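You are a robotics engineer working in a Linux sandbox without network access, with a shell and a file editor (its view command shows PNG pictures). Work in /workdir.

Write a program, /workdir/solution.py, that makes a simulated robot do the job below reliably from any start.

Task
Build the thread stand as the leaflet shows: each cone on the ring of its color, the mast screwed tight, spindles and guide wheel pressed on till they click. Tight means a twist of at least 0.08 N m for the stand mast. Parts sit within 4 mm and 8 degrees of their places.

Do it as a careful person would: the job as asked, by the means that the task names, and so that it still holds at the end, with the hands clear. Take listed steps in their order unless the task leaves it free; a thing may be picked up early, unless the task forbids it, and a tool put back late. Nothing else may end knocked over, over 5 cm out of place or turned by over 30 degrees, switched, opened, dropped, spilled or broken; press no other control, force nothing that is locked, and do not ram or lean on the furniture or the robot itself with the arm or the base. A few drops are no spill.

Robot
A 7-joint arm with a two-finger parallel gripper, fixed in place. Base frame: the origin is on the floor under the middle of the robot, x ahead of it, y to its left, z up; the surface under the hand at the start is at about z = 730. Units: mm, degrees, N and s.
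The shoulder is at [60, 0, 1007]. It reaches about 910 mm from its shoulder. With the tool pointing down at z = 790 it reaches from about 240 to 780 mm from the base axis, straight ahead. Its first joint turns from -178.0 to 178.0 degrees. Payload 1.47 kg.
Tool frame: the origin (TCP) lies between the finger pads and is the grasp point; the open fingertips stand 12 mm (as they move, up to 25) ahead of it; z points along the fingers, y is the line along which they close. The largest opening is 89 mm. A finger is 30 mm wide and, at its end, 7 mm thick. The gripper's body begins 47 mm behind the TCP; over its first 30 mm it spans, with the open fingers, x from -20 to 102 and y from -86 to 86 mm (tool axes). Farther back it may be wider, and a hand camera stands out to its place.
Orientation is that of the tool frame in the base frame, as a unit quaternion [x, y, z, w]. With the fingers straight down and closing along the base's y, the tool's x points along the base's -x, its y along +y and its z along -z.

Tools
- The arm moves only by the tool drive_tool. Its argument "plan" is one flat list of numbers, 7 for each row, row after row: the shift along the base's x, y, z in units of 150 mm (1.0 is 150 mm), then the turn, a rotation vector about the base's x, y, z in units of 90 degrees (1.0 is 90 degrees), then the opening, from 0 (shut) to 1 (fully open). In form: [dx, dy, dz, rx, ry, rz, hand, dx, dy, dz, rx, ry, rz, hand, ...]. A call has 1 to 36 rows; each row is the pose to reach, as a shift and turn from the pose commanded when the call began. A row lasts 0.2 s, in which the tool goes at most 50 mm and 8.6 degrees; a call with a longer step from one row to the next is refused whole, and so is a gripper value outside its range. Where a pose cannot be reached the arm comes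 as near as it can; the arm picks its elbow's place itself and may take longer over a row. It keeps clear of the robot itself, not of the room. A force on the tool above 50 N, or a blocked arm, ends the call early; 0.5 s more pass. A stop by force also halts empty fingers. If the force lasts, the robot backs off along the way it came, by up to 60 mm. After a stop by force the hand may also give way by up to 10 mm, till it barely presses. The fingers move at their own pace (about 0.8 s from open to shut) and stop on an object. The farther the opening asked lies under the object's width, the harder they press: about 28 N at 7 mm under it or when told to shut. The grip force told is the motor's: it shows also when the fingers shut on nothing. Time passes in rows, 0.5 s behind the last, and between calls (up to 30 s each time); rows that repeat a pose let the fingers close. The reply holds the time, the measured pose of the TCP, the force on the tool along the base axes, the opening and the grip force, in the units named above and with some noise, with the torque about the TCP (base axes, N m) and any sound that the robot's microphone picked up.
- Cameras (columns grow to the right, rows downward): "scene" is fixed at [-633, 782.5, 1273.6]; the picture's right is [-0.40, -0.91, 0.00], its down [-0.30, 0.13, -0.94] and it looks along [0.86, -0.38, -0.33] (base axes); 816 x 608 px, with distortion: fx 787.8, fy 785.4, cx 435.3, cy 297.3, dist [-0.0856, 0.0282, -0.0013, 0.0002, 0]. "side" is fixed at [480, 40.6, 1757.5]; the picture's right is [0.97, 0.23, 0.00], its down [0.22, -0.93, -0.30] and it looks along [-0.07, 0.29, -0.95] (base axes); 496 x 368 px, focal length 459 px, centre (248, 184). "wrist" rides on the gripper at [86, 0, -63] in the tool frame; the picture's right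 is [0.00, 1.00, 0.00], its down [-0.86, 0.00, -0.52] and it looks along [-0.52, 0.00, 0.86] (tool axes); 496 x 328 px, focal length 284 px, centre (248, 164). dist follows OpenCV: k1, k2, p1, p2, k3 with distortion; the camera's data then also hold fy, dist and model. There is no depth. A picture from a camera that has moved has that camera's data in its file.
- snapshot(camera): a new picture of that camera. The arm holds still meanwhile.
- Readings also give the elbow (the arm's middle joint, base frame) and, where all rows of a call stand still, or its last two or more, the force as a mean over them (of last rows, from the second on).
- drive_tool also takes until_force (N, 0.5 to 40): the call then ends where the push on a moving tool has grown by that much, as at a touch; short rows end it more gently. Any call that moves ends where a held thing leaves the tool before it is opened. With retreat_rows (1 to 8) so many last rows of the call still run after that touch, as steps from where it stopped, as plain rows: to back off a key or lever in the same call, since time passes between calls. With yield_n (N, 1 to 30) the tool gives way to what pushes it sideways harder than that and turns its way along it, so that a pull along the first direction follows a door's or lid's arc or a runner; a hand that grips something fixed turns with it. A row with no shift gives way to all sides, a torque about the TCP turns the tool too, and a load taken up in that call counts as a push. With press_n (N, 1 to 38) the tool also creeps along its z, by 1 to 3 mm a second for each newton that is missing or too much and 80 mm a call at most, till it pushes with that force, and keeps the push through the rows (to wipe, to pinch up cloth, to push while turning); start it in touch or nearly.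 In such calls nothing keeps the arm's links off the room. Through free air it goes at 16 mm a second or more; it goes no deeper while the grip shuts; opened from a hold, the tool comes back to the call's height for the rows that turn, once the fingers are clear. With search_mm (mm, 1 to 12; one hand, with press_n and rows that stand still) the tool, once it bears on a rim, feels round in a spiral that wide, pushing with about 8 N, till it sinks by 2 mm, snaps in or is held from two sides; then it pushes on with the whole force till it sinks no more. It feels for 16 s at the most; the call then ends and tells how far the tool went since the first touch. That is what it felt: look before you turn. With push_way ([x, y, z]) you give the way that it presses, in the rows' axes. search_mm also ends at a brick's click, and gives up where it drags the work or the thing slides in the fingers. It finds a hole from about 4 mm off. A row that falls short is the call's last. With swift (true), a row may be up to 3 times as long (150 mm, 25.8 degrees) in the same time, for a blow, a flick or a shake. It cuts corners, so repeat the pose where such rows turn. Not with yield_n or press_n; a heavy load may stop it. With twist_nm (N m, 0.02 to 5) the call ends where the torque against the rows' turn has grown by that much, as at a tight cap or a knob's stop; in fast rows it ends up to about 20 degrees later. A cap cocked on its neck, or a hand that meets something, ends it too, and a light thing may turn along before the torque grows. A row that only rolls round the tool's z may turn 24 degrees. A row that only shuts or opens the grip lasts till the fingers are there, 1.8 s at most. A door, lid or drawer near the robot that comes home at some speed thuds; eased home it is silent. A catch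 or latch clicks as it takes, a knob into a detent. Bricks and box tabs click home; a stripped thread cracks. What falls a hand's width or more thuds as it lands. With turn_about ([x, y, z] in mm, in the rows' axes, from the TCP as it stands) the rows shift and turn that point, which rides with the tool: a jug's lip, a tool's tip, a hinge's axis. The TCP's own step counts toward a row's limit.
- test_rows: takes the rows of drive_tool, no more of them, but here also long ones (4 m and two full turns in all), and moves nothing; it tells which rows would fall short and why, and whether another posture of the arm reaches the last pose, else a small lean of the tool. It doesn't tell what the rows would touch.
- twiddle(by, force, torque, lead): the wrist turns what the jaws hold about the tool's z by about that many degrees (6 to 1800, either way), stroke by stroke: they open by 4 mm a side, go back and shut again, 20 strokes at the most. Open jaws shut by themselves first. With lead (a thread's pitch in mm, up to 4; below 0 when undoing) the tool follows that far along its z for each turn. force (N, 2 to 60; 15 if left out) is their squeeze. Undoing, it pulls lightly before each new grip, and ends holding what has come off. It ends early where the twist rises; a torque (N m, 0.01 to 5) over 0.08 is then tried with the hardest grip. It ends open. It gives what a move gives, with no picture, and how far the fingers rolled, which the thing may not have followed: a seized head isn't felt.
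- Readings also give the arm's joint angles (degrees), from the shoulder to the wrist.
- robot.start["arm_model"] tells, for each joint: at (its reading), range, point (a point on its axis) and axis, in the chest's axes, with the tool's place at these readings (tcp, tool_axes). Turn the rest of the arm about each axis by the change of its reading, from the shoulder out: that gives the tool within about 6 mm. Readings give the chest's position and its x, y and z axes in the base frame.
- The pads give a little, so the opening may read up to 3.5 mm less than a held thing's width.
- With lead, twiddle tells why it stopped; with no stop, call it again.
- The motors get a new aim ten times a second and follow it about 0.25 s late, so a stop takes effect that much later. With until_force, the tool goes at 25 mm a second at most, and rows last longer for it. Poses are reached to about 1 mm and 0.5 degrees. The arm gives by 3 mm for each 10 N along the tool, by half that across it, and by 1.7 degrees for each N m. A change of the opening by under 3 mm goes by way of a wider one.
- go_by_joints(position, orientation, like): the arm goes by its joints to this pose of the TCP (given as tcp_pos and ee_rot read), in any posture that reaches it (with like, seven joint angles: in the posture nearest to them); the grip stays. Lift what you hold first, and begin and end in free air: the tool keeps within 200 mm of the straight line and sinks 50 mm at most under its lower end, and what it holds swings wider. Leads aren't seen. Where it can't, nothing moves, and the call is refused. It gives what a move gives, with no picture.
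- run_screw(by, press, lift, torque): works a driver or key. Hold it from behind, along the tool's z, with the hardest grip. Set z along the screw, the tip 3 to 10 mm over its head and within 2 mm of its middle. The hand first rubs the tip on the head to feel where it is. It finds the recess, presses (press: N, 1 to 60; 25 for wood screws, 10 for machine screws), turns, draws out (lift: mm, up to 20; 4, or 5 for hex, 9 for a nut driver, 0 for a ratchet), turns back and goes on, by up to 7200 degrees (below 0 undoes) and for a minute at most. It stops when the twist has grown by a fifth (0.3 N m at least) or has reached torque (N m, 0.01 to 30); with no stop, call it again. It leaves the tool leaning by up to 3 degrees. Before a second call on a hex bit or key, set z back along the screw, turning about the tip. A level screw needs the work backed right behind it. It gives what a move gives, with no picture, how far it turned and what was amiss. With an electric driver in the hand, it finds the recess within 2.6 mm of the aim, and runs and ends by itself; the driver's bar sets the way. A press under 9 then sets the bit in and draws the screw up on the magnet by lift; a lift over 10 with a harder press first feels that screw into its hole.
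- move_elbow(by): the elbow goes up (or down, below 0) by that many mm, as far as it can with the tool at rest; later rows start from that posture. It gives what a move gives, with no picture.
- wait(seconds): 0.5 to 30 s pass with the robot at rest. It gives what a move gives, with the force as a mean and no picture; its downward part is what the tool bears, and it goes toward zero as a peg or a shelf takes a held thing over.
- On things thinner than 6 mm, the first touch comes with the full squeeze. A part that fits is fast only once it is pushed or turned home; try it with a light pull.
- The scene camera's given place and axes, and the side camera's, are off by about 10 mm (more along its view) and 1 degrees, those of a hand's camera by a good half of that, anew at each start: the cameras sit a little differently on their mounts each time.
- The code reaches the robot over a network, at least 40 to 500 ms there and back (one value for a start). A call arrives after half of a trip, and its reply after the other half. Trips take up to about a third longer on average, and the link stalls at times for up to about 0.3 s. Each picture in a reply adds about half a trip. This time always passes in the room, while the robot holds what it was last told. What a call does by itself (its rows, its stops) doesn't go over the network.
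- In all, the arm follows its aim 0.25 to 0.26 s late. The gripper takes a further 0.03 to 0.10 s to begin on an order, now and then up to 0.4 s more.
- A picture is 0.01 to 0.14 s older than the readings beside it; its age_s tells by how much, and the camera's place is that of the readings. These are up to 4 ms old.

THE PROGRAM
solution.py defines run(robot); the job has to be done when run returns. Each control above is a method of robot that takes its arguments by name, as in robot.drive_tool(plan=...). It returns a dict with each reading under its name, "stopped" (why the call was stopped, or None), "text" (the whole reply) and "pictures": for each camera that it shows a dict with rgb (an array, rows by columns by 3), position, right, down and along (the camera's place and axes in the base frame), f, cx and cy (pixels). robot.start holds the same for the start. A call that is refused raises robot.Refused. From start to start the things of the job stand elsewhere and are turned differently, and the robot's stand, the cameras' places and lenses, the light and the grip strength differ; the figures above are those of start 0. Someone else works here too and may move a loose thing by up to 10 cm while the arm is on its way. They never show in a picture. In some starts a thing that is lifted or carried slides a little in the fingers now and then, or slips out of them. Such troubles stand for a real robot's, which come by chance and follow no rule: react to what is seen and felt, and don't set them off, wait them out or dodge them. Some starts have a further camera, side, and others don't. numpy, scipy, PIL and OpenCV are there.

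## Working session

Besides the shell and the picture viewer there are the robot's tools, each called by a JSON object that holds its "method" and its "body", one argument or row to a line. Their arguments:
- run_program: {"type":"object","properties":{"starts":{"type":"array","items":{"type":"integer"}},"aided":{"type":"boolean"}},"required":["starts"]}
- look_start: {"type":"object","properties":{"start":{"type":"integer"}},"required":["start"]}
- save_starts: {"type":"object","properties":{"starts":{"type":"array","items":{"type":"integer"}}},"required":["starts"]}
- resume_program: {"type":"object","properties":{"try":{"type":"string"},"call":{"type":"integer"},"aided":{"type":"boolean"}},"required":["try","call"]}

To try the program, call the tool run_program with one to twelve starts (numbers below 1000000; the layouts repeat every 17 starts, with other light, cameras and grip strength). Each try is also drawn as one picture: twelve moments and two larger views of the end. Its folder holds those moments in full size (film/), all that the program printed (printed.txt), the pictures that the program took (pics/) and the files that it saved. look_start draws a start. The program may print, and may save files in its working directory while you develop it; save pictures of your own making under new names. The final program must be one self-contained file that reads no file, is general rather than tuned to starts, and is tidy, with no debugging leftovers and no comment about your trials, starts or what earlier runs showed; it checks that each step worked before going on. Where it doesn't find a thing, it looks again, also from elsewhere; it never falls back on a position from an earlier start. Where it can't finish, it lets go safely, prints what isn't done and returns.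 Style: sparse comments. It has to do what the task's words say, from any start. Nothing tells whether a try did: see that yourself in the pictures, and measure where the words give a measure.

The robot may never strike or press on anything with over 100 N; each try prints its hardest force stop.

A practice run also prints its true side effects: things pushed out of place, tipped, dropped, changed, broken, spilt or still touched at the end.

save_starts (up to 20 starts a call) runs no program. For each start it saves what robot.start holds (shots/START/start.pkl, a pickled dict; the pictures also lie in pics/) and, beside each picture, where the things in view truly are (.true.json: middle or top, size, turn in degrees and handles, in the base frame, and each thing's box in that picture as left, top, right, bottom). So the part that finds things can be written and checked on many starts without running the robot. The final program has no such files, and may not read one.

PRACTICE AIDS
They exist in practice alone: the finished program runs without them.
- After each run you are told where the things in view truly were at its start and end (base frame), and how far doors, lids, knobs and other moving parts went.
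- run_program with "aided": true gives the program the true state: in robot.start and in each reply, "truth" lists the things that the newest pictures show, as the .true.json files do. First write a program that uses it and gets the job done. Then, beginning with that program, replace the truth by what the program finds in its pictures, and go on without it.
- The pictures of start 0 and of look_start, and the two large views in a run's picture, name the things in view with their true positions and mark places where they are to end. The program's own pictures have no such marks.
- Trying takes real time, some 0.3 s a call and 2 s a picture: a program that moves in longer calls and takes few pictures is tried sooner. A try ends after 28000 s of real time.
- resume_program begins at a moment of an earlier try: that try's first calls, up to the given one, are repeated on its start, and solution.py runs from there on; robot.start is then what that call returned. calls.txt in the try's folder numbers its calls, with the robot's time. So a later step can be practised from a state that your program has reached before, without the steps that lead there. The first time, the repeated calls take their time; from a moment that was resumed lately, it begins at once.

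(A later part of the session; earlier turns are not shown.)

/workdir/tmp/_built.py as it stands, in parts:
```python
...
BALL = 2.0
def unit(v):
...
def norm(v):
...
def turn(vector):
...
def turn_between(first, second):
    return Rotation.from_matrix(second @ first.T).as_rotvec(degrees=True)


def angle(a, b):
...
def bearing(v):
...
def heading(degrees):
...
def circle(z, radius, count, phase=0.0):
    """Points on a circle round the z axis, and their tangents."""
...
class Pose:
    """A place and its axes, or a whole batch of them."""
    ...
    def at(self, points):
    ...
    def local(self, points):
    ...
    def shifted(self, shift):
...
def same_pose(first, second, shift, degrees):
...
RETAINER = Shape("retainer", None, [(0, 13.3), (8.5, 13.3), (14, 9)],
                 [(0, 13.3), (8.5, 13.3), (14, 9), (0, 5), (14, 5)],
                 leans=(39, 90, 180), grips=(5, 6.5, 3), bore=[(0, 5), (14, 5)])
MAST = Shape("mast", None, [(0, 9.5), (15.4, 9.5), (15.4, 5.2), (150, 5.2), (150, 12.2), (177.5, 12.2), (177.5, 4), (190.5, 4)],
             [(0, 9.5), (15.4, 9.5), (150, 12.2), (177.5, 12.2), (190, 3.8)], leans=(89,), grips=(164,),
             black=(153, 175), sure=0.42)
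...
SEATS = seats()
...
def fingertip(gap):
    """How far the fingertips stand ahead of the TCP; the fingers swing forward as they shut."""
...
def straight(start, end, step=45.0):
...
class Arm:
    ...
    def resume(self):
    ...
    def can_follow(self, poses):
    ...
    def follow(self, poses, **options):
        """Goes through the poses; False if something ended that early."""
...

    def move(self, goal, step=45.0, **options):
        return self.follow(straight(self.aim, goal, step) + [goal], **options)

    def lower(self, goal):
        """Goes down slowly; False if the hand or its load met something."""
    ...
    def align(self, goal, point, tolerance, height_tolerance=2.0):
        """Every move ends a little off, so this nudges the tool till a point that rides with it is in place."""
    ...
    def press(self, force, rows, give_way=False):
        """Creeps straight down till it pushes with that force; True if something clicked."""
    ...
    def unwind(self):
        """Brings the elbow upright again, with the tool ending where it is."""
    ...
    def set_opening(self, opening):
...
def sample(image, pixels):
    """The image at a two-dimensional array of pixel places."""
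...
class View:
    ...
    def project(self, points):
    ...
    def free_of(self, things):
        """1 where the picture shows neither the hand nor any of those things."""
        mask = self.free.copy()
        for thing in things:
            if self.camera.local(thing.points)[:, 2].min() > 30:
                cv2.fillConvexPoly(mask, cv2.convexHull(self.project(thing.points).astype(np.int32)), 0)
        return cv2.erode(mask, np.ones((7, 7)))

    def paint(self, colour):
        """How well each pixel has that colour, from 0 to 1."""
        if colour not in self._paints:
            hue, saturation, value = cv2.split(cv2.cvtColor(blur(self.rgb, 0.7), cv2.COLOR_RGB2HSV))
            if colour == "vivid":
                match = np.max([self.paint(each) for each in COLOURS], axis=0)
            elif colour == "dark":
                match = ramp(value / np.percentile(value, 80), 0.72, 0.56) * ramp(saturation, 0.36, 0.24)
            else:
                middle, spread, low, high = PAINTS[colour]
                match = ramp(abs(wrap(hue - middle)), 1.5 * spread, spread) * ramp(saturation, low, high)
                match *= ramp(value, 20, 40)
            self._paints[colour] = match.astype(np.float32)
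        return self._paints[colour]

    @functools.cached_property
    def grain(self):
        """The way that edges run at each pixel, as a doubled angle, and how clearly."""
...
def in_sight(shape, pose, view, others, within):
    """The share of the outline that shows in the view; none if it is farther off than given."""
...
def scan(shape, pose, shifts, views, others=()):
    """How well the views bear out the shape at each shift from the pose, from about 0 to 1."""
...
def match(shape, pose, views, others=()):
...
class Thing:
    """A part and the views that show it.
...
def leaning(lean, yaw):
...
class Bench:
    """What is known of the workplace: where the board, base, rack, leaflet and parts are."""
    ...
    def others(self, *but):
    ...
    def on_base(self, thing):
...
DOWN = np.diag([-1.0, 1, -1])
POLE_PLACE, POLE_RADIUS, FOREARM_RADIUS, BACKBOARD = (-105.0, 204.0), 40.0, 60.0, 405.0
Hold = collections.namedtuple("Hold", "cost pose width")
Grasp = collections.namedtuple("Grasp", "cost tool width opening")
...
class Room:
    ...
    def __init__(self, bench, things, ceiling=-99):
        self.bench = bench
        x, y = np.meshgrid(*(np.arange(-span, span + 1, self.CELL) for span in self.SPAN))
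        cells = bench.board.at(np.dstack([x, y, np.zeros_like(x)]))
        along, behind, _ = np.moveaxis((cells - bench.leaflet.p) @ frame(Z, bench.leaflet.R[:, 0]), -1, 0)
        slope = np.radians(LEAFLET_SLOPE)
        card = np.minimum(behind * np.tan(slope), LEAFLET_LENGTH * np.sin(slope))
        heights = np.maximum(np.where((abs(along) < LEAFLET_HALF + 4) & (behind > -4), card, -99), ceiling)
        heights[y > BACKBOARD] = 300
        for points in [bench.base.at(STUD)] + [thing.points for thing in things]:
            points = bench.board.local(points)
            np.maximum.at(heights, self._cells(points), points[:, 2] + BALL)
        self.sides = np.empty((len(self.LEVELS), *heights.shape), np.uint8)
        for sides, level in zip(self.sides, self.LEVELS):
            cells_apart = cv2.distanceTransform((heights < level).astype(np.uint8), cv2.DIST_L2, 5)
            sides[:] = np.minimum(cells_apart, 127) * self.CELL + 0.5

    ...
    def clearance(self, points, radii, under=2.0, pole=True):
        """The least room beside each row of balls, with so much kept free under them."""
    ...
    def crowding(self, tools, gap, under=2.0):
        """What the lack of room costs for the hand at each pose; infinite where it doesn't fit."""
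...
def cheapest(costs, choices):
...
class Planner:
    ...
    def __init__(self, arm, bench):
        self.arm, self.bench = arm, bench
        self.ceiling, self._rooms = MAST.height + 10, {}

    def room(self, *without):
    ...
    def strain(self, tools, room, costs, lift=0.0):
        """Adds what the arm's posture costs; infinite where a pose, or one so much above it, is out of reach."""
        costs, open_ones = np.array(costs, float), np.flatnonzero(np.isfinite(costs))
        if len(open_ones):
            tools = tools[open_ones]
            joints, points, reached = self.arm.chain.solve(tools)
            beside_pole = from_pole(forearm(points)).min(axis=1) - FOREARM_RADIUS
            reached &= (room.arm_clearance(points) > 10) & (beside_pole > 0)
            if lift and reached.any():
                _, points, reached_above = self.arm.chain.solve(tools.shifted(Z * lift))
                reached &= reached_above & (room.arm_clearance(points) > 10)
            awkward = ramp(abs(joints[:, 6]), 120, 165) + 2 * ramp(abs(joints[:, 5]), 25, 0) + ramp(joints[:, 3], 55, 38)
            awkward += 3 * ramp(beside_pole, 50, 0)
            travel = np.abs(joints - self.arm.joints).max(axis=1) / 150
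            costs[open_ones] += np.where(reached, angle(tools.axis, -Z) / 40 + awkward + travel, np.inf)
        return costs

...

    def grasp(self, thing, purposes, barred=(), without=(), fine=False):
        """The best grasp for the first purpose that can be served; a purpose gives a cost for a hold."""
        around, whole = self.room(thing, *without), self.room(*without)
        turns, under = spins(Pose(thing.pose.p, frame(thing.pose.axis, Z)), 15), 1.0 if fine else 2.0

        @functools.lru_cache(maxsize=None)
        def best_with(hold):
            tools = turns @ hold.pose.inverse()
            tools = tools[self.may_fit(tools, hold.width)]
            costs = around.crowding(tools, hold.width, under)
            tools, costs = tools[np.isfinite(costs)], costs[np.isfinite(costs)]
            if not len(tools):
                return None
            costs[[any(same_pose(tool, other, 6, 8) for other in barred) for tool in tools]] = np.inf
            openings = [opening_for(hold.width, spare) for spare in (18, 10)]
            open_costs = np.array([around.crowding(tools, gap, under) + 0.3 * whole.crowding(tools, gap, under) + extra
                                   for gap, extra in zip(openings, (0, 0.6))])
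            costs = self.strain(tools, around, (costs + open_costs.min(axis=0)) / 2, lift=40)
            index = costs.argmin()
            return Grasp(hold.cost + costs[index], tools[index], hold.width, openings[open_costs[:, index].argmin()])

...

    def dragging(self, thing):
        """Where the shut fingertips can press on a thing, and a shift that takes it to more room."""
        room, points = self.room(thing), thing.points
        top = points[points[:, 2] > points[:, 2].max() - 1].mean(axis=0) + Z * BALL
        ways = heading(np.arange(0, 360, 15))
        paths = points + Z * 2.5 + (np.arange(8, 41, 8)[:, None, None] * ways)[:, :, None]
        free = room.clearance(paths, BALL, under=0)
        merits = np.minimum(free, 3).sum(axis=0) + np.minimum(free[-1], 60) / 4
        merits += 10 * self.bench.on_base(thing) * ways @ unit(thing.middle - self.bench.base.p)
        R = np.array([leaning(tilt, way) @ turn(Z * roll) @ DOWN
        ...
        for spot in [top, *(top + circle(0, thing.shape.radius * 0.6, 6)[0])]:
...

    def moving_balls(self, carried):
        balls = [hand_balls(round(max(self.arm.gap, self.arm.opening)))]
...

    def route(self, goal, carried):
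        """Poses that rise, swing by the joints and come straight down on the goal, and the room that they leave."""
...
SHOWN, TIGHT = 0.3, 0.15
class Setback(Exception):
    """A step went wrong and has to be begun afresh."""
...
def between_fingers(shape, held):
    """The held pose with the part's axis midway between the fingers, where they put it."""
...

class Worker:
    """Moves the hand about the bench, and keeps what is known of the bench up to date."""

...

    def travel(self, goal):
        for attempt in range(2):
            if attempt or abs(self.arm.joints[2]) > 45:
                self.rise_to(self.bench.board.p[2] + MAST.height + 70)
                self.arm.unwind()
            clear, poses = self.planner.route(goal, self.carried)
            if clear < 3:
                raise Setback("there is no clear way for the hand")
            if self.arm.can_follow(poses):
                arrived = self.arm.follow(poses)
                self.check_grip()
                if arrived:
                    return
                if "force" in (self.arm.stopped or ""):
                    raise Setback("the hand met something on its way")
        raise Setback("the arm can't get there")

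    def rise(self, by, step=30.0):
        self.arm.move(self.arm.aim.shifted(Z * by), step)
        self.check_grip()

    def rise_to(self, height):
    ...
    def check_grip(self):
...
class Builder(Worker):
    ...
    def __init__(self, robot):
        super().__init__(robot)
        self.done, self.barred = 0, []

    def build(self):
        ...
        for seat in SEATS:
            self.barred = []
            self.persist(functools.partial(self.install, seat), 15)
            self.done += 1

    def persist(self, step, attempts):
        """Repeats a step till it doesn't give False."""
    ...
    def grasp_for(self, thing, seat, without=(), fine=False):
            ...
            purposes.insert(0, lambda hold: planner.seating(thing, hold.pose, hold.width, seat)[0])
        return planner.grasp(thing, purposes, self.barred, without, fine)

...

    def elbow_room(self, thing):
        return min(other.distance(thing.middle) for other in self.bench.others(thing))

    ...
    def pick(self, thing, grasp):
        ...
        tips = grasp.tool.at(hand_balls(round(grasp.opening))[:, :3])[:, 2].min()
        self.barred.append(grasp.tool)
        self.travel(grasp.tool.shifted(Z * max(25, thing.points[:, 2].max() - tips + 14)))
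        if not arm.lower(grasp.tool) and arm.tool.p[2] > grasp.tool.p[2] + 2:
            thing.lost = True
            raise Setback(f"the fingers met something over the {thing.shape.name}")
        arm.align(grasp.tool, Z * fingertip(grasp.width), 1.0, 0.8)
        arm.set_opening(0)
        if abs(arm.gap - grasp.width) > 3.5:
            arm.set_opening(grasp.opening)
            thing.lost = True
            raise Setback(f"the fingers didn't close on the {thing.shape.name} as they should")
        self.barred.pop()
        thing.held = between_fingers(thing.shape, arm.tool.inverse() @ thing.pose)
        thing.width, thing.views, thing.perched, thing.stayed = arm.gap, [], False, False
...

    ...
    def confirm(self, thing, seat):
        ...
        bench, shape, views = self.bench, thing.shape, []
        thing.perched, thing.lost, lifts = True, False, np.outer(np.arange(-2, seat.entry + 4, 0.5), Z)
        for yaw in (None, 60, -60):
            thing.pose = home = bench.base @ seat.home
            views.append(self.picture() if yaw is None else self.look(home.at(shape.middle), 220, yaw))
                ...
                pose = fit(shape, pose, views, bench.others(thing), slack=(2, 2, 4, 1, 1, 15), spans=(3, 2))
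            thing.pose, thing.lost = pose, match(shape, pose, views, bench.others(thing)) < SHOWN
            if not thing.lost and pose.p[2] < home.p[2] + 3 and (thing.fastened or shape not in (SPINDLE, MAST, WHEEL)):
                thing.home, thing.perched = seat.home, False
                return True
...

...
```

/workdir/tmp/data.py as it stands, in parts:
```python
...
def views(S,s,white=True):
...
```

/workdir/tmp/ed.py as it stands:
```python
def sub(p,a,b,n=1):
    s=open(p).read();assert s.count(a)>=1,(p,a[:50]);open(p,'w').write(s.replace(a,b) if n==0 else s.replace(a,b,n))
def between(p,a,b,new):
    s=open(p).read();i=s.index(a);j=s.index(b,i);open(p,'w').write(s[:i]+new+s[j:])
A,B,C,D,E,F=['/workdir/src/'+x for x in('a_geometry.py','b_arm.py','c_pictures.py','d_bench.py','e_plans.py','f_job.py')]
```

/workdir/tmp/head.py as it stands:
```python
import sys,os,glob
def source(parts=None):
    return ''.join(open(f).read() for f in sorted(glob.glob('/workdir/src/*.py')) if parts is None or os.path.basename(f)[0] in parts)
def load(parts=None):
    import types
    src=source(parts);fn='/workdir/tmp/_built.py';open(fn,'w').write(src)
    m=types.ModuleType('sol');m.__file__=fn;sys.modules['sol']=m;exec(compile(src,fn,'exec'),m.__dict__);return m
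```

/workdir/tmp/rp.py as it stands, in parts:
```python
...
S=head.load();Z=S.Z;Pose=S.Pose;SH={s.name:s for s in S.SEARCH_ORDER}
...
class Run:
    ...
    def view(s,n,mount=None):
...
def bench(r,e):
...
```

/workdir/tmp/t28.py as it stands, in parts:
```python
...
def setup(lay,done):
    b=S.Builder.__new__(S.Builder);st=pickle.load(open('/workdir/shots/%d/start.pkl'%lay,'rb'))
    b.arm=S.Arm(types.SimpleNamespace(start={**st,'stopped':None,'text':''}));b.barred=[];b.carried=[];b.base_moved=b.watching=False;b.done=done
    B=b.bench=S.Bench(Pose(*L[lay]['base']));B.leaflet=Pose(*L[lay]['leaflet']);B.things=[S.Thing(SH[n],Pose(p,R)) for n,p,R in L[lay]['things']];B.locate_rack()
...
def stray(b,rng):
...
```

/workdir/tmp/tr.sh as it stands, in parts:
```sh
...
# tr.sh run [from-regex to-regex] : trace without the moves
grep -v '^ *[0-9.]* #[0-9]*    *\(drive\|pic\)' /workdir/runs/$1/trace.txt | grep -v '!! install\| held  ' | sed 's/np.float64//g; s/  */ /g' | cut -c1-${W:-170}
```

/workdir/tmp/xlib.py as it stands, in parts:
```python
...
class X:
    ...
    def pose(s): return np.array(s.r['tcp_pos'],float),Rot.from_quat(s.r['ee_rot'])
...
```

View /workdir/tmp/all_scene0.jpg

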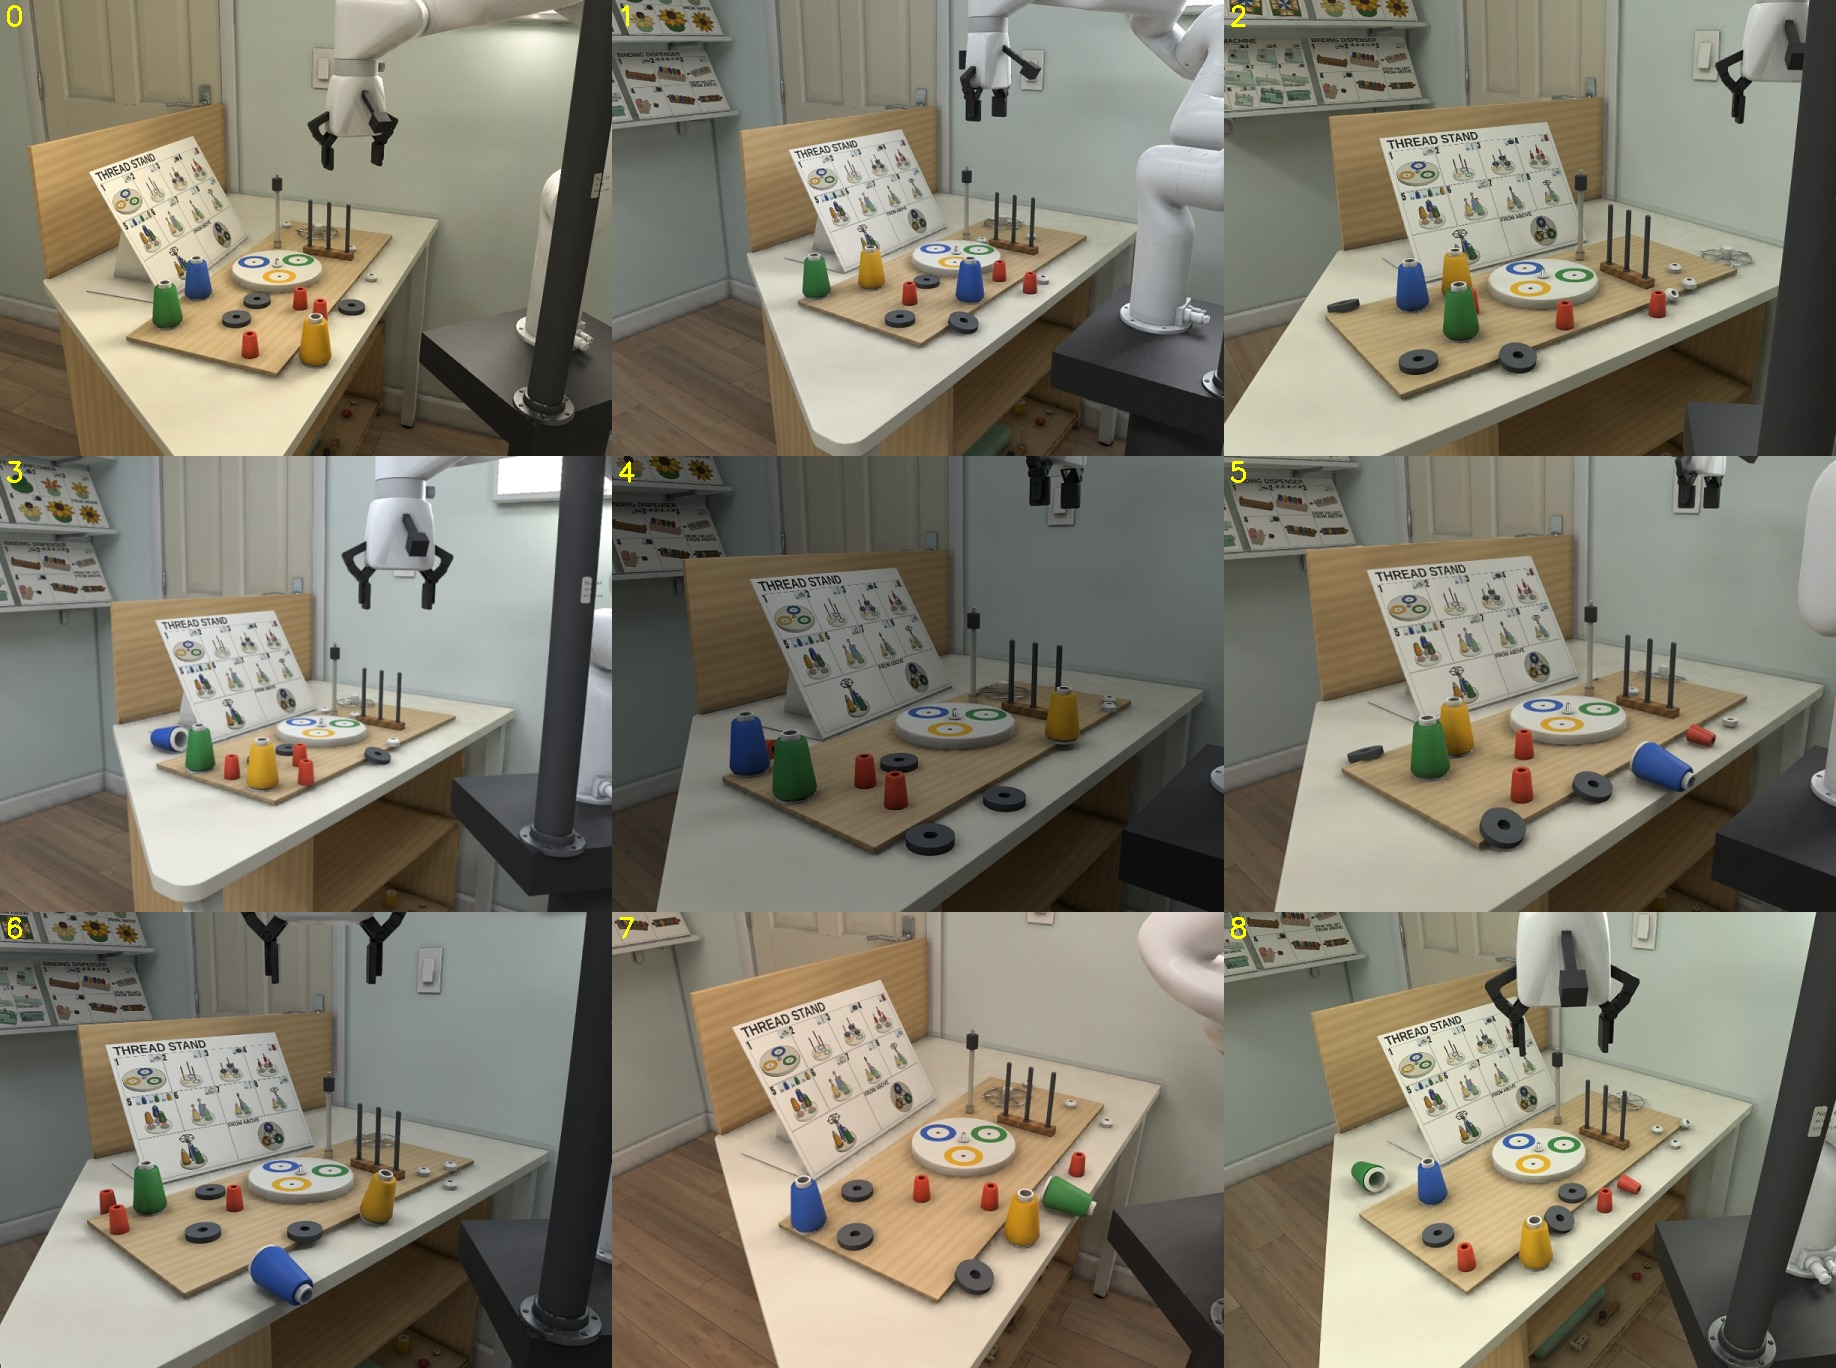

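```bash
cd /workdir/tmp && cat > t31.py <<'EOF'
from rp import *
ims=[]
for name in sys.argv[1:]:
    r=Run(name);e=r.ev['list'][0];B=bench(r,e)
    V=[r.view(n) for n in range(1,14)]
    x,y=np.meshgrid(np.arange(-800,800,2.),np.arange(560,-400,-2.));P=B.board.at(np.dstack([x,y,x*0-11]))
    best=np.full(x.shape,1e9);im=np.zeros((*x.shape,3),np.uint8)
    for v in V:
        px=v.project(P);ok=(S.sample(v.free,px)>.9)&(v.camera.local(P)[...,2]>50);d=np.linalg.norm(P-v.camera.p,axis=2)
        m=ok&(d<best);best[m]=d[m];im[m]=S.sample(v.rgb,px)[m].clip(0,255)
    im=im[...,::-1].copy()
    for gx in range(-700,800,100):
        cv2.line(im,((gx+800)//2,0),((gx+800)//2,480),(0,0,255),1) if abs(gx)>=500 else None;cv2.putText(im,str(gx),((gx+800)//2-12,12),0,.35,(0,0,255))
    for gy in range(-300,600,100): cv2.line(im,(0,(560-gy)//2),(30,(560-gy)//2),(0,0,255),1);cv2.putText(im,str(gy),(2,(560-gy)//2-2),0,.35,(0,0,255))
    cv2.putText(im,name,(300,470),0,.5,(0,255,255));ims.append(im);print(name,B.board.p,S.bearing(B.board.R[:,0]))
cv2.imwrite('o.jpg',np.vstack([np.hstack(ims[i:i+2]) for i in range(0,len(ims),2)]))
EOF
python3 t31.py 019_start48 019_start49 019_start50 019_start51
```

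```text
019_start48 [321.9 462.9 741. ] -45.018759518829754
019_start49 [391.8 462.7 741. ] -45.05180697673541
019_start50 [505.3 -51.2 741. ] -89.9797435984873
019_start51 [498.5 356.5 741. ] -45.111753587132974
```

View /workdir/tmp/o.jpg

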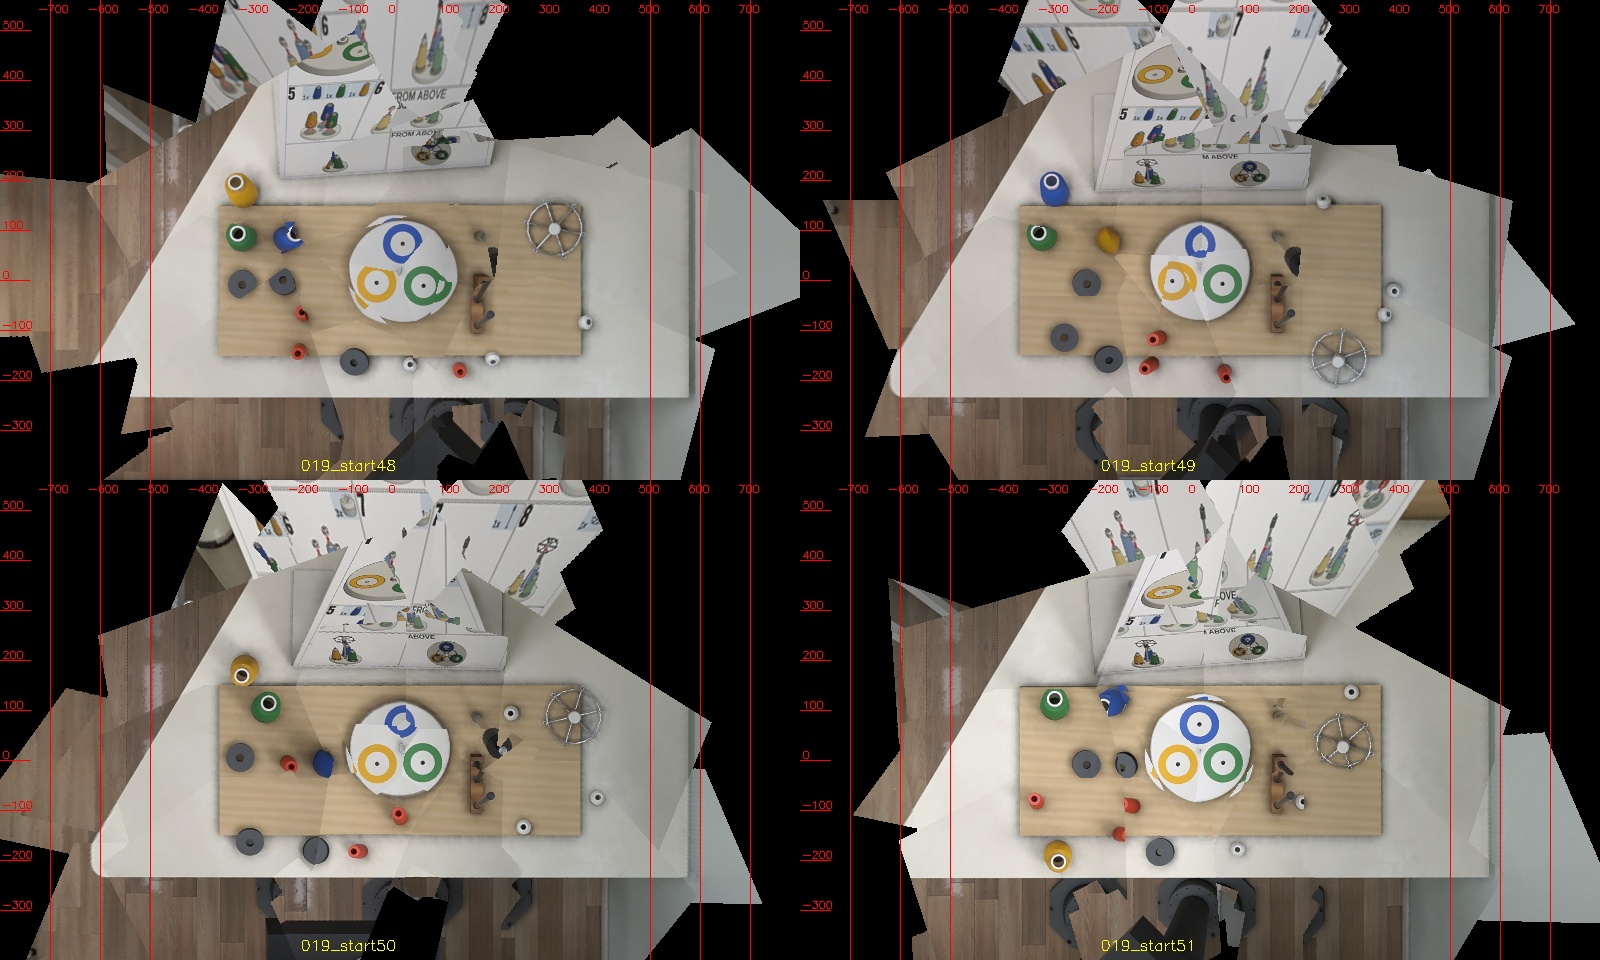

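```bash
cd /workdir/tmp && grep "drag" ../runs/019_start51/trace.txt | sed 's/np.float64//g; s/  */ /g' | cut -c1-260 | head -14; python3 sh.py 1.3 3 019_start51:c249,c252,c255 019_start46:c440,c446,c474; python3 - <<'EOF'
from rp import *
L=pickle.load(open('layouts.pkl','rb'))
print([tuple(S.Bench(Pose(*L[k]['base'])).board.local(np.array([60,0,1007.]))[:2].round()) for k in range(17)])
EOF
```

```text
 532.2 #257 drive 16 follow<travel<drag<choose [504.2, 357.5, 850.7] F [0.1, 0.3, 0.6] gap 0.0 J3 -4 J7 105 
 534.8 #258 drive 5 {'until_force': 5} follow<lower<drag<choose [504.7, 357.6, 812.6] F [-0.2, -0.6, 0.3] gap 0.0 J3 -6 J7 101 
 536.6 #259 drive 6 {'press_n': 3} press<drag<choose<fetch [505.2, 358.7, 809.3] F [-0.9, 0.0, 3.1] gap 0.0 J3 -6 J7 101 
 539.5 #260 drive 11 {'press_n': 3} follow<drag<choose<fetch [476.3, 329.6, 797.4] F [-0.4, -0.3, -0.8] gap 0.0 J3 -7 J7 98 
 541.4 #261 drive 6 follow<move<rise<drag [476.8, 329.5, 837.3] F [-0.7, 0.4, 0.1] gap 0.0 J3 -6 J7 100 
 577.6 #275 drive 17 follow<travel<drag<choose [502.8, 356.5, 849.8] F [-0.1, 0.3, 0.1] gap 0.0 J3 5 J7 95 
 580.1 #276 drive 5 {'until_force': 5} follow<lower<drag<choose [503.7, 357.9, 812.0] F [0.1, -0.3, 0.1] gap 0.0 J3 4 J7 92 
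 582.0 #277 drive 6 {'press_n': 3} press<drag<choose<fetch [503.8, 359.2, 809.3] F [-0.1, 0.4, 3.2] gap 0.0 J3 3 J7 92 
 584.6 #278 drive 10 {'press_n': 3} follow<drag<choose<fetch [468.8, 338.1, 798.3] F [0.4, 0.7, -0.3] gap 0.0 J3 3 J7 90 
 586.5 #279 drive 6 follow<move<rise<drag [468.9, 338.1, 837.8] F [0.9, -0.5, -0.5] gap 0.0 J3 5 J7 92 
 622.6 #293 drive 15 follow<travel<drag<choose [500.9, 359.6, 849.8] F [-0.6, 0.2, 0.5] gap 0.0 J3 5 J7 95 
 625.1 #294 drive 5 {'until_force': 5} follow<lower<drag<choose [501.3, 358.9, 812.9] F [-0.3, -0.3, 0.5] gap 0.0 J3 3 J7 92 
 627.0 #295 drive 6 {'press_n': 3} press<drag<choose<fetch [501.8, 360.8, 808.8] F [0.1, 0.9, 4.2] gap 0.0 J3 3 J7 92 
 629.7 #296 drive 10 {'press_n': 3} follow<drag<choose<fetch [466.0, 339.3, 797.1] F [-0.6, -0.1, 0.1] gap 0.0 J3 2 J7 90 
[(np.float64(-57.0), np.float64(-563.0)), (np.float64(-50.0), np.float64(-445.0)), (np.float64(-8.0), np.float64(-612.0)), (np.float64(-8.0), np.float64(-563.0)), (np.float64(50.0), np.float64(-445.0)), (np.float64(50.0), np.float64(-445.0)), (np.float64(142.0), np.float64(-513.0)), (np.float64(43.0), np.float64(-512.0)), (np.float64(43.0), np.float64(-512.0)), (np.float64(142.0), np.float64(-513.0)), (np.float64(-8.0), np.float64(-563.0)), (np.float64(-57.0), np.float64(-563.0)), (np.float64(-8.0), np.float64(-513.0)), (np.float64(-8.0), np.float64(-513.0)), (np.float64(142.0), np.float64(-513.0)), (np.float64(93.0), np.float64(-563.0)), (np.float64(-50.0), np.float64(-445.0))]
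```

View /workdir/tmp/o.jpg

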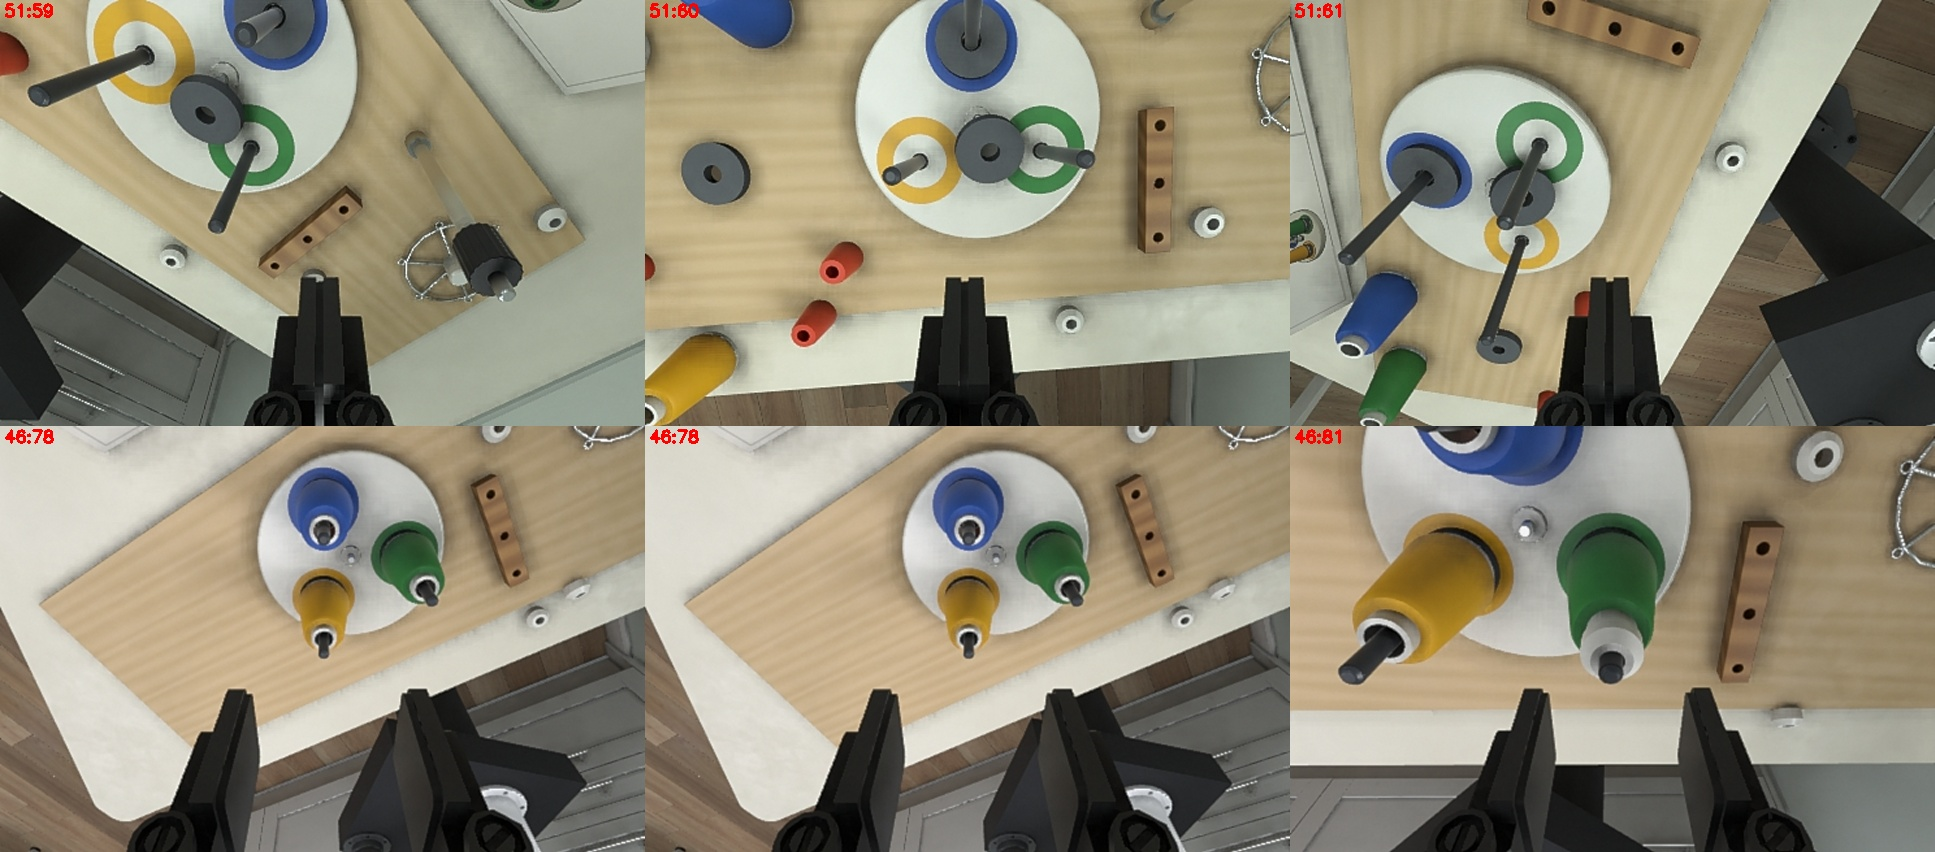

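```bash
cd /workdir/tmp && cat > t32.py <<'EOF'
from rp import *
import collections
out=collections.defaultdict(list)
for d in sorted(glob.glob('../runs/01[79]_*')):
    name=os.path.basename(d);r=Run(name)
    for e in r.ev['list']:
        if e['kind']!='confirm' or e['done']>14 or e['done']<3: continue
        B=bench(r,e);th=B.things[e['index']];v=r.view(e['pic']+1);slip=th.lost;th.lost=True
        for k in range(e['done'],e['done']//3*3+3):
            seat=S.SEATS[k];home=B.base@seat.home;oth=B.others()
            if k>e['done']: oth=oth+[S.Thing(th.shape,B.base@S.SEATS[e['done']].home)]
            if S.in_sight(seat.shape,home,v,oth,400)<.3 and k>e['done']: continue
            lifts=np.outer(np.arange(-2,3,.5),Z);sc=S.scan(seat.shape,home,lifts,[v],oth)
            ring=home.at(S.circle(0,6.8,24)[0]);near=(ring-home.p)@S.unit((v.camera.p-home.p)*[1,1,0])>2
            dark=S.sample(v.paint('dark'),v.project(ring[near])[None]).mean()
            out[seat.shape.name.split()[-1],'slip' if slip and k==e['done'] else 'there' if k==e['done'] else 'absent'].append((sc.max(),dark))
for k in sorted(out):
    a=np.array(out[k]);print(k,len(a),'score',np.percentile(a[:,0],[0,10,50,90,100])*100,'dark',np.percentile(a[:,1],[0,10,50,90,100])*100)
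EOF
python3 t32.py
```

```text
('cone', 'absent') 26 score [-7.2 -3.8 -0.7  5.5 10.5] dark [0. 0. 0. 0. 0.]
('cone', 'there') 27 score [32.6 44.  51.9 56.  62.7] dark [ 0.   0.   0.   0.  30.4]
('holder', 'absent') 27 score [-6.  -5.7 -3.6 -1.3 -0.3] dark [100. 100. 100. 100. 100.]
('holder', 'there') 30 score [ 0.  66.5 69.3 71.7 72.5] dark [ 0.   0.   0.   0.  75.2]
('pad', 'absent') 30 score [ 1.4  9.2 12.7 16.4 19.7] dark [ 24.9  33.1  59.   78.6 100. ]
('pad', 'slip') 1 score [-0.6 -0.6 -0.6 -0.6 -0.6] dark [68.6 68.6 68.6 68.6 68.6]
('pad', 'there') 31 score [28.1 53.1 64.  68.8 70.3] dark [100. 100. 100. 100. 100.]
('retainer', 'absent') 15 score [ 1.2  4.2 11.6 22.6 30.2] dark [ 97.6  98.6 100.  100.  100. ]
('retainer', 'slip') 1 score [59.6 59.6 59.6 59.6 59.6] dark [99.9 99.9 99.9 99.9 99.9]
('retainer', 'there') 22 score [41.2 56.5 60.5 65.7 67.3] dark [ 0.   0.   0.   0.  35.1]
```

```bash
cd /workdir/tmp && cat > e4.py <<'EOF'
from ed import *
sub(E,'''POLE_PLACE, POLE_RADIUS, FOREARM_RADIUS, BACKBOARD = (-105.0, 204.0), 40.0, 60.0, 405.0
''','''POLE_PLACE, POLE_RADIUS, FOREARM_RADIUS = (-105.0, 204.0), 40.0, 60.0
# In the board's frame: the table's backboard along y, and the wall along x.
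BACKBOARD, WALL = 405.0, 560.0
''')
sub(E,'''        heights[y > BACKBOARD] = 300
''','''        heights[y > BACKBOARD], heights[x > WALL] = 300, np.inf
''')
sub(E,'''        self.ceiling, self._rooms = MAST.height + 10, {}
''','''        self.ceiling, self.barred, self._rooms = MAST.height + 10, [], {}

    def bar(self, tool, reach):
        """Rules out poses over and under this one, to within so many mm and degrees."""
        self.barred.append((tool, reach))
''')
sub(E,'''        costs, open_ones = np.array(costs, float), np.flatnonzero(np.isfinite(costs))
        if len(open_ones):
''','''        costs = np.array(costs, float)
        for tool, reach in self.barred if len(costs) else ():
            apart = np.c_[(tools.p - tool.p)[:, :2], turn_between(tool.R, tools.R)]
            costs[np.linalg.norm(apart, axis=1) < reach] = np.inf
        if len(open_ones := np.flatnonzero(np.isfinite(costs))):
''')
sub(E,"def grasp(self, thing, purposes, barred=(), without=(), fine=False):","def grasp(self, thing, purposes, without=(), fine=False):")
sub(E,'''            costs[[any(same_pose(tool, other, 6, 8) for other in barred) for tool in tools]] = np.inf
''','')
between(E,"    def dragging(self, thing)","    def moving_balls",'''    def rakings(self, thing):
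        """Ways to draw a thing to more room with the shut fingertips: hooked behind it, or pressing on it."""
        room, points = self.room(thing), thing.points
        ways = heading(np.arange(0, 360, 15))
        free = room.clearance(points + Z * 2.5 + (np.arange(8, 41, 8)[:, None, None] * ways)[:, :, None], BALL, under=0)
        merits = np.minimum(free, 3).sum(axis=0) + np.minimum(free[-1], 60) / 4
        merits += 10 * self.bench.on_base(thing) * ways @ unit(thing.middle - self.bench.base.p)
        top = points[points[:, 2] > points[:, 2].max() - 1].mean(axis=0) + Z * BALL
        for way in ways[np.argsort(-merits)[:7]]:
            rear = points[np.argmax(points @ (0.3 * Z - way))]
            hooks = [rear - way * back - Z * 4 for back in (10, 15, 22)]
            for pressing, spots in enumerate((hooks, [top, *(top + circle(0, thing.shape.radius * 0.6, 6)[0])])):
                for spot in spots:
                    if found := self._raking(thing, spot, way, pressing):
                        yield found
                        break

    def _raking(self, thing, spot, way, pressing):
        room = self.room(thing)
        R = np.array([leaning(tilt, bearing(way) + yaw) @ turn(Z * roll) @ DOWN for tilt, yaw, roll
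                      in itertools.product(range(0, 61, 15), range(0, 360, 15), range(0, 360, 90))])
        edges = R @ (np.sign(-R[:, 2].round(3)) * [15, 7, 0] + Z * fingertip(0))[..., None]
        tools = Pose(spot - edges[..., 0], R)
        costs = self.strain(tools, room, (room if pressing else self.room()).crowding(tools, 0), lift=40)
        tools, costs = tools[np.isfinite(costs)], costs[np.isfinite(costs)]
        for shift in np.outer((45, 28) if len(costs) else (), way):
            along = costs + sum(room.crowding(tools.shifted(shift * share), 0) for share in (0.3, 0.6, 1))
            cost, tool = cheapest(self.strain(tools.shifted(shift), room, along), tools)
            if np.isfinite(cost):
                return tool, shift, pressing
        return None

''')
between(F,"    def travel(self, goal):","    def rise(self",'''    def travel(self, goal):
        """Takes the hand to the goal. A goal that the arm can't get to is barred from further plans."""
        arm, reason = self.arm, "the arm can't get there"
        for attempt in range(2):
            if attempt or (abs(arm.joints[2]) > 45 and norm((goal.p - arm.aim.p)[:2]) > 120):
                self.rise_to(self.bench.board.p[2] + MAST.height + 70)
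                arm.unwind()
            clear, poses = self.planner.route(goal, self.carried)
            if clear > 3 and arm.can_follow(poses):
                start, arrived = arm.aim, arm.follow(poses)
                self.check_grip()
                if arrived:
                    return
                if arm.stopped:
                    arm.retrace([start] + poses)
                    reason = "the arm met something on its way"
                    break
        self.planner.bar(goal, 28)
        raise Setback(reason)

''')
sub(B,'''    def move(self, goal''','''    def retrace(self, poses):
        """Goes back a little along the poses that led here."""
        here = np.argmin([norm(pose.p - self.tool.p) + norm(turn_between(pose.R, self.tool.R)) for pose in poses])
        self.follow(poses[max(here - 4, 0):max(here, 1)][::-1])

    def move(self, goal''')
sub(F,"self.done, self.barred = 0, []","self.done = self.raked = 0")
sub(F,'''            self.barred = []
            self.persist(functools.partial(self.install, seat), 15)''','''            self.planner.barred, self.raked = [], 0
            self.persist(functools.partial(self.install, seat), 18)''')
sub(F,"planner.grasp(thing, purposes, self.barred, without, fine)","planner.grasp(thing, purposes, without, fine)")
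between(F,'''        for thing in things:
            thing.lost = not thing.perched''',"    def elbow_room",'''        for thing in things:
            thing.lost = not thing.perched
        rakings = list(itertools.islice(self.planner.rakings(things[0]), self.raked + 1)) if things[0].lost else []
        if rakings:
            self.rake(things[0], *rakings[self.raked % len(rakings)])
        raise Setback(f"the fingers can't get round the {things[0].shape.name}")

    def rake(self, thing, tool, shift, pressing):
        """Draws a thing along with the shut fingertips."""
        arm = self.arm
        arm.opening, self.raked = 0, self.raked + 1
        self.travel(tool.shifted(Z * 40))
        arm.lower(tool.shifted(Z * 2 * pressing))
        if pressing:
            arm.press(5, rows=6)
            arm.follow(straight(arm.aim, arm.aim.shifted(shift), 1.5), press_n=5, push_way=[0, 0, -1])
            arm.resume()
        else:
            arm.move(arm.aim.shifted(shift), step=4, until_force=7)
        self.rise(40, step=10)

''')
sub(F,'''        for thing in things:
            thing.lost = not thing.perched
        rakings = list(itertools.islice(self.planner.rakings(things[0]), self.raked + 1)) if things[0].lost else []
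        if rakings:
            self.rake(things[0], *rakings[self.raked % len(rakings)])
        raise''','''        rakings = [] if things[0].perched else list(itertools.islice(self.planner.rakings(things[0]), self.raked + 1))
        if rakings:
            self.rake(*rakings[self.raked % len(rakings)])
        for thing in things:
            thing.lost = not thing.perched
        raise''')
sub(F,"def rake(self, thing, tool,","def rake(self, tool,")
between(F,"        self.barred.append(grasp.tool)","        thing.held = between_fingers(thing.shape, arm.tool",'''        self.travel(grasp.tool.shifted(Z * max(25, thing.points[:, 2].max() - tips + 14)))
        reached = arm.lower(grasp.tool) or arm.tool.p[2] < grasp.tool.p[2] + 2
        if reached:
            arm.align(grasp.tool, Z * fingertip(grasp.width), 1.0, 0.8)
            arm.set_opening(0)
        if not reached or abs(arm.gap - grasp.width) > 3.5:
            arm.set_opening(grasp.opening)
            self.planner.bar(grasp.tool, 9)
            thing.lost = True
            raise Setback(f"the fingers didn't get hold of the {thing.shape.name}")
''')
sub(F,'''        thing.perched, thing.lost, lifts = True, False, np.outer(np.arange(-2, seat.entry + 4, 0.5), Z)
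        for yaw in (None, 60, -60):
''','''        yaws, lifts = (0 if thing.lost else None, 60, -60), np.outer(np.arange(-2, seat.entry + 4, 0.5), Z)
        thing.perched, thing.lost = True, False
        for yaw in yaws:
''')
sub(F,'''            thing.pose, thing.lost = pose, match(shape, pose, views, bench.others(thing)) < SHOWN
''','''            thing.pose, thing.lost = pose, match(shape, pose, views, bench.others(thing)) < SHOWN
            thing.lost |= shape is RETAINER and bore_shows(pose, views[-1])
''')
sub(F,'''class Worker:''','''def bore_shows(pose, view):
    """Whether the dark gap between a cone and its spindle shows where a retainer would hide it."""
    ring = pose.p + 6.8 * heading(bearing(view.camera.p - pose.p) + np.arange(-70, 71, 10))
    return sample(view.paint("dark"), view.project(ring)[None]).mean() > 0.65


class Worker:''')
sub(A,'''    return Rotation.from_matrix(second @ first.T)''','''    return Rotation.from_matrix(second @ first.T)''')
EOF
python3 e4.py; sed -i 's/b.barred=\[\];//' rp.py t28.py; cat > t29.py <<'EOF'
from t28 import *
import itertools
rng=np.random.default_rng(1)
for done in map(int,sys.argv[1:]):
    out=[]
    for k in range(10):
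        b=setup(int(rng.integers(17)),done);t=stray(b,rng);seat=S.SEATS[done];t0=time.process_time()
        r0=S.norm((t.middle-b.bench.base.p)[:2]);W=list(itertools.islice(b.planner.rakings(t),2))
        out.append('r%d t%d '%(r0,t.pose.tilt)+(' '.join('%s%d/%d'%('HP'[w[2]],S.norm((t.middle+w[1]-b.bench.base.p)[:2]),S.angle(w[0].axis,-Z)) for w in W) if W else 'NONE')+' %.0fs'%(time.process_time()-t0))
    print(done,seat.shape.name,' | '.join(out),flush=True)
EOF
export OMP_NUM_THREADS=1 OPENBLAS_NUM_THREADS=1; (timeout 560 python3 t29.py 3 5 6 > o1.txt 2>&1 &  timeout 560 python3 t29.py 8 12 14 > o2.txt 2>&1; wait); cat o1.txt o2.txt
```

```text
3 felt pad r34 t0 P79/59 P78/59 3s | r83 t0 P127/29 P125/29 2s | r79 t0 P124/0 P123/0 5s | r90 t0 H123/59 P123/14 2s | r36 t0 P81/59 P80/59 2s | r72 t0 H116/45 P116/14 2s | r46 t0 P91/45 P91/45 2s | r79 t0 P124/45 P121/45 2s | r81 t19 H124/45 P124/14 1s | r63 t19 P107/29 P108/29 2s
5 felt pad r78 t0 P122/29 P120/29 2s | r73 t0 P109/29 P114/29 2s | r63 t19 P107/14 P108/14 3s | r67 t19 P112/14 P111/14 4s | r61 t0 P106/29 P103/29 3s | r90 t19 H118/29 P118/14 1s | r81 t19 P125/45 P123/45 2s | r32 t19 P60/59 P75/45 4s | r72 t19 P98/14 P100/14 3s | r57 t19 P101/29 P102/29 2s
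6 cone holder r80 t0 H123/0 P123/14 1s | r49 t95 P76/0 P94/0 2s | r87 t95 P128/14 P131/14 2s | r33 t95 P78/29 P78/29 2s | r47 t95 P89/29 P91/14 2s | r76 t95 P119/45 P121/45 2s | r42 t95 NONE 15s | r79 t0 H121/0 P121/14 1s | r53 t95 P92/59 P87/59 2s | r72 t95 P110/59 P116/59 2s
8 cone holder r34 t95 P62/14 P62/14 3s | r83 t95 P127/0 P125/0 2s | r79 t95 P105/0 P124/0 2s | r41 t95 P76/29 P81/45 3s | r91 t95 H133/29 P133/0 1s | r72 t95 P116/0 P112/0 3s | r86 t95 P129/29 P131/0 2s | r73 t95 P118/14 P117/14 2s | r42 t95 P87/14 P86/14 2s | r35 t95 P63/14 P63/14 2s
12 retainer r60 t89 P104/45 P102/45 2s | r46 t180 P87/59 P90/59 2s | r90 t0 P134/29 P135/29 2s | r76 t89 H121/29 P121/14 1s | r89 t0 P133/59 P131/59 2s | r79 t0 H124/29 P124/14 1s | r84 t0 P129/14 P126/14 2s | r55 t89 H100/29 P100/14 1s | r25 t180 P68/29 P69/59 3s | r33 t0 P78/45 P77/29 2s
14 retainer r31 t180 NONE 15s | r46 t180 P91/45 P89/45 2s | r79 t180 P123/45 P121/45 2s | r26 t89 P51/14 P53/14 5s | r33 t0 P59/29 P77/29 2s | r31 t0 P76/45 P75/45 2s | r73 t180 P117/59 P115/59 2s | r89 t0 P134/14 H134/29 2s | r59 t0 P104/45 P104/45 2s | r72 t180 P115/45 P117/45 2s
```

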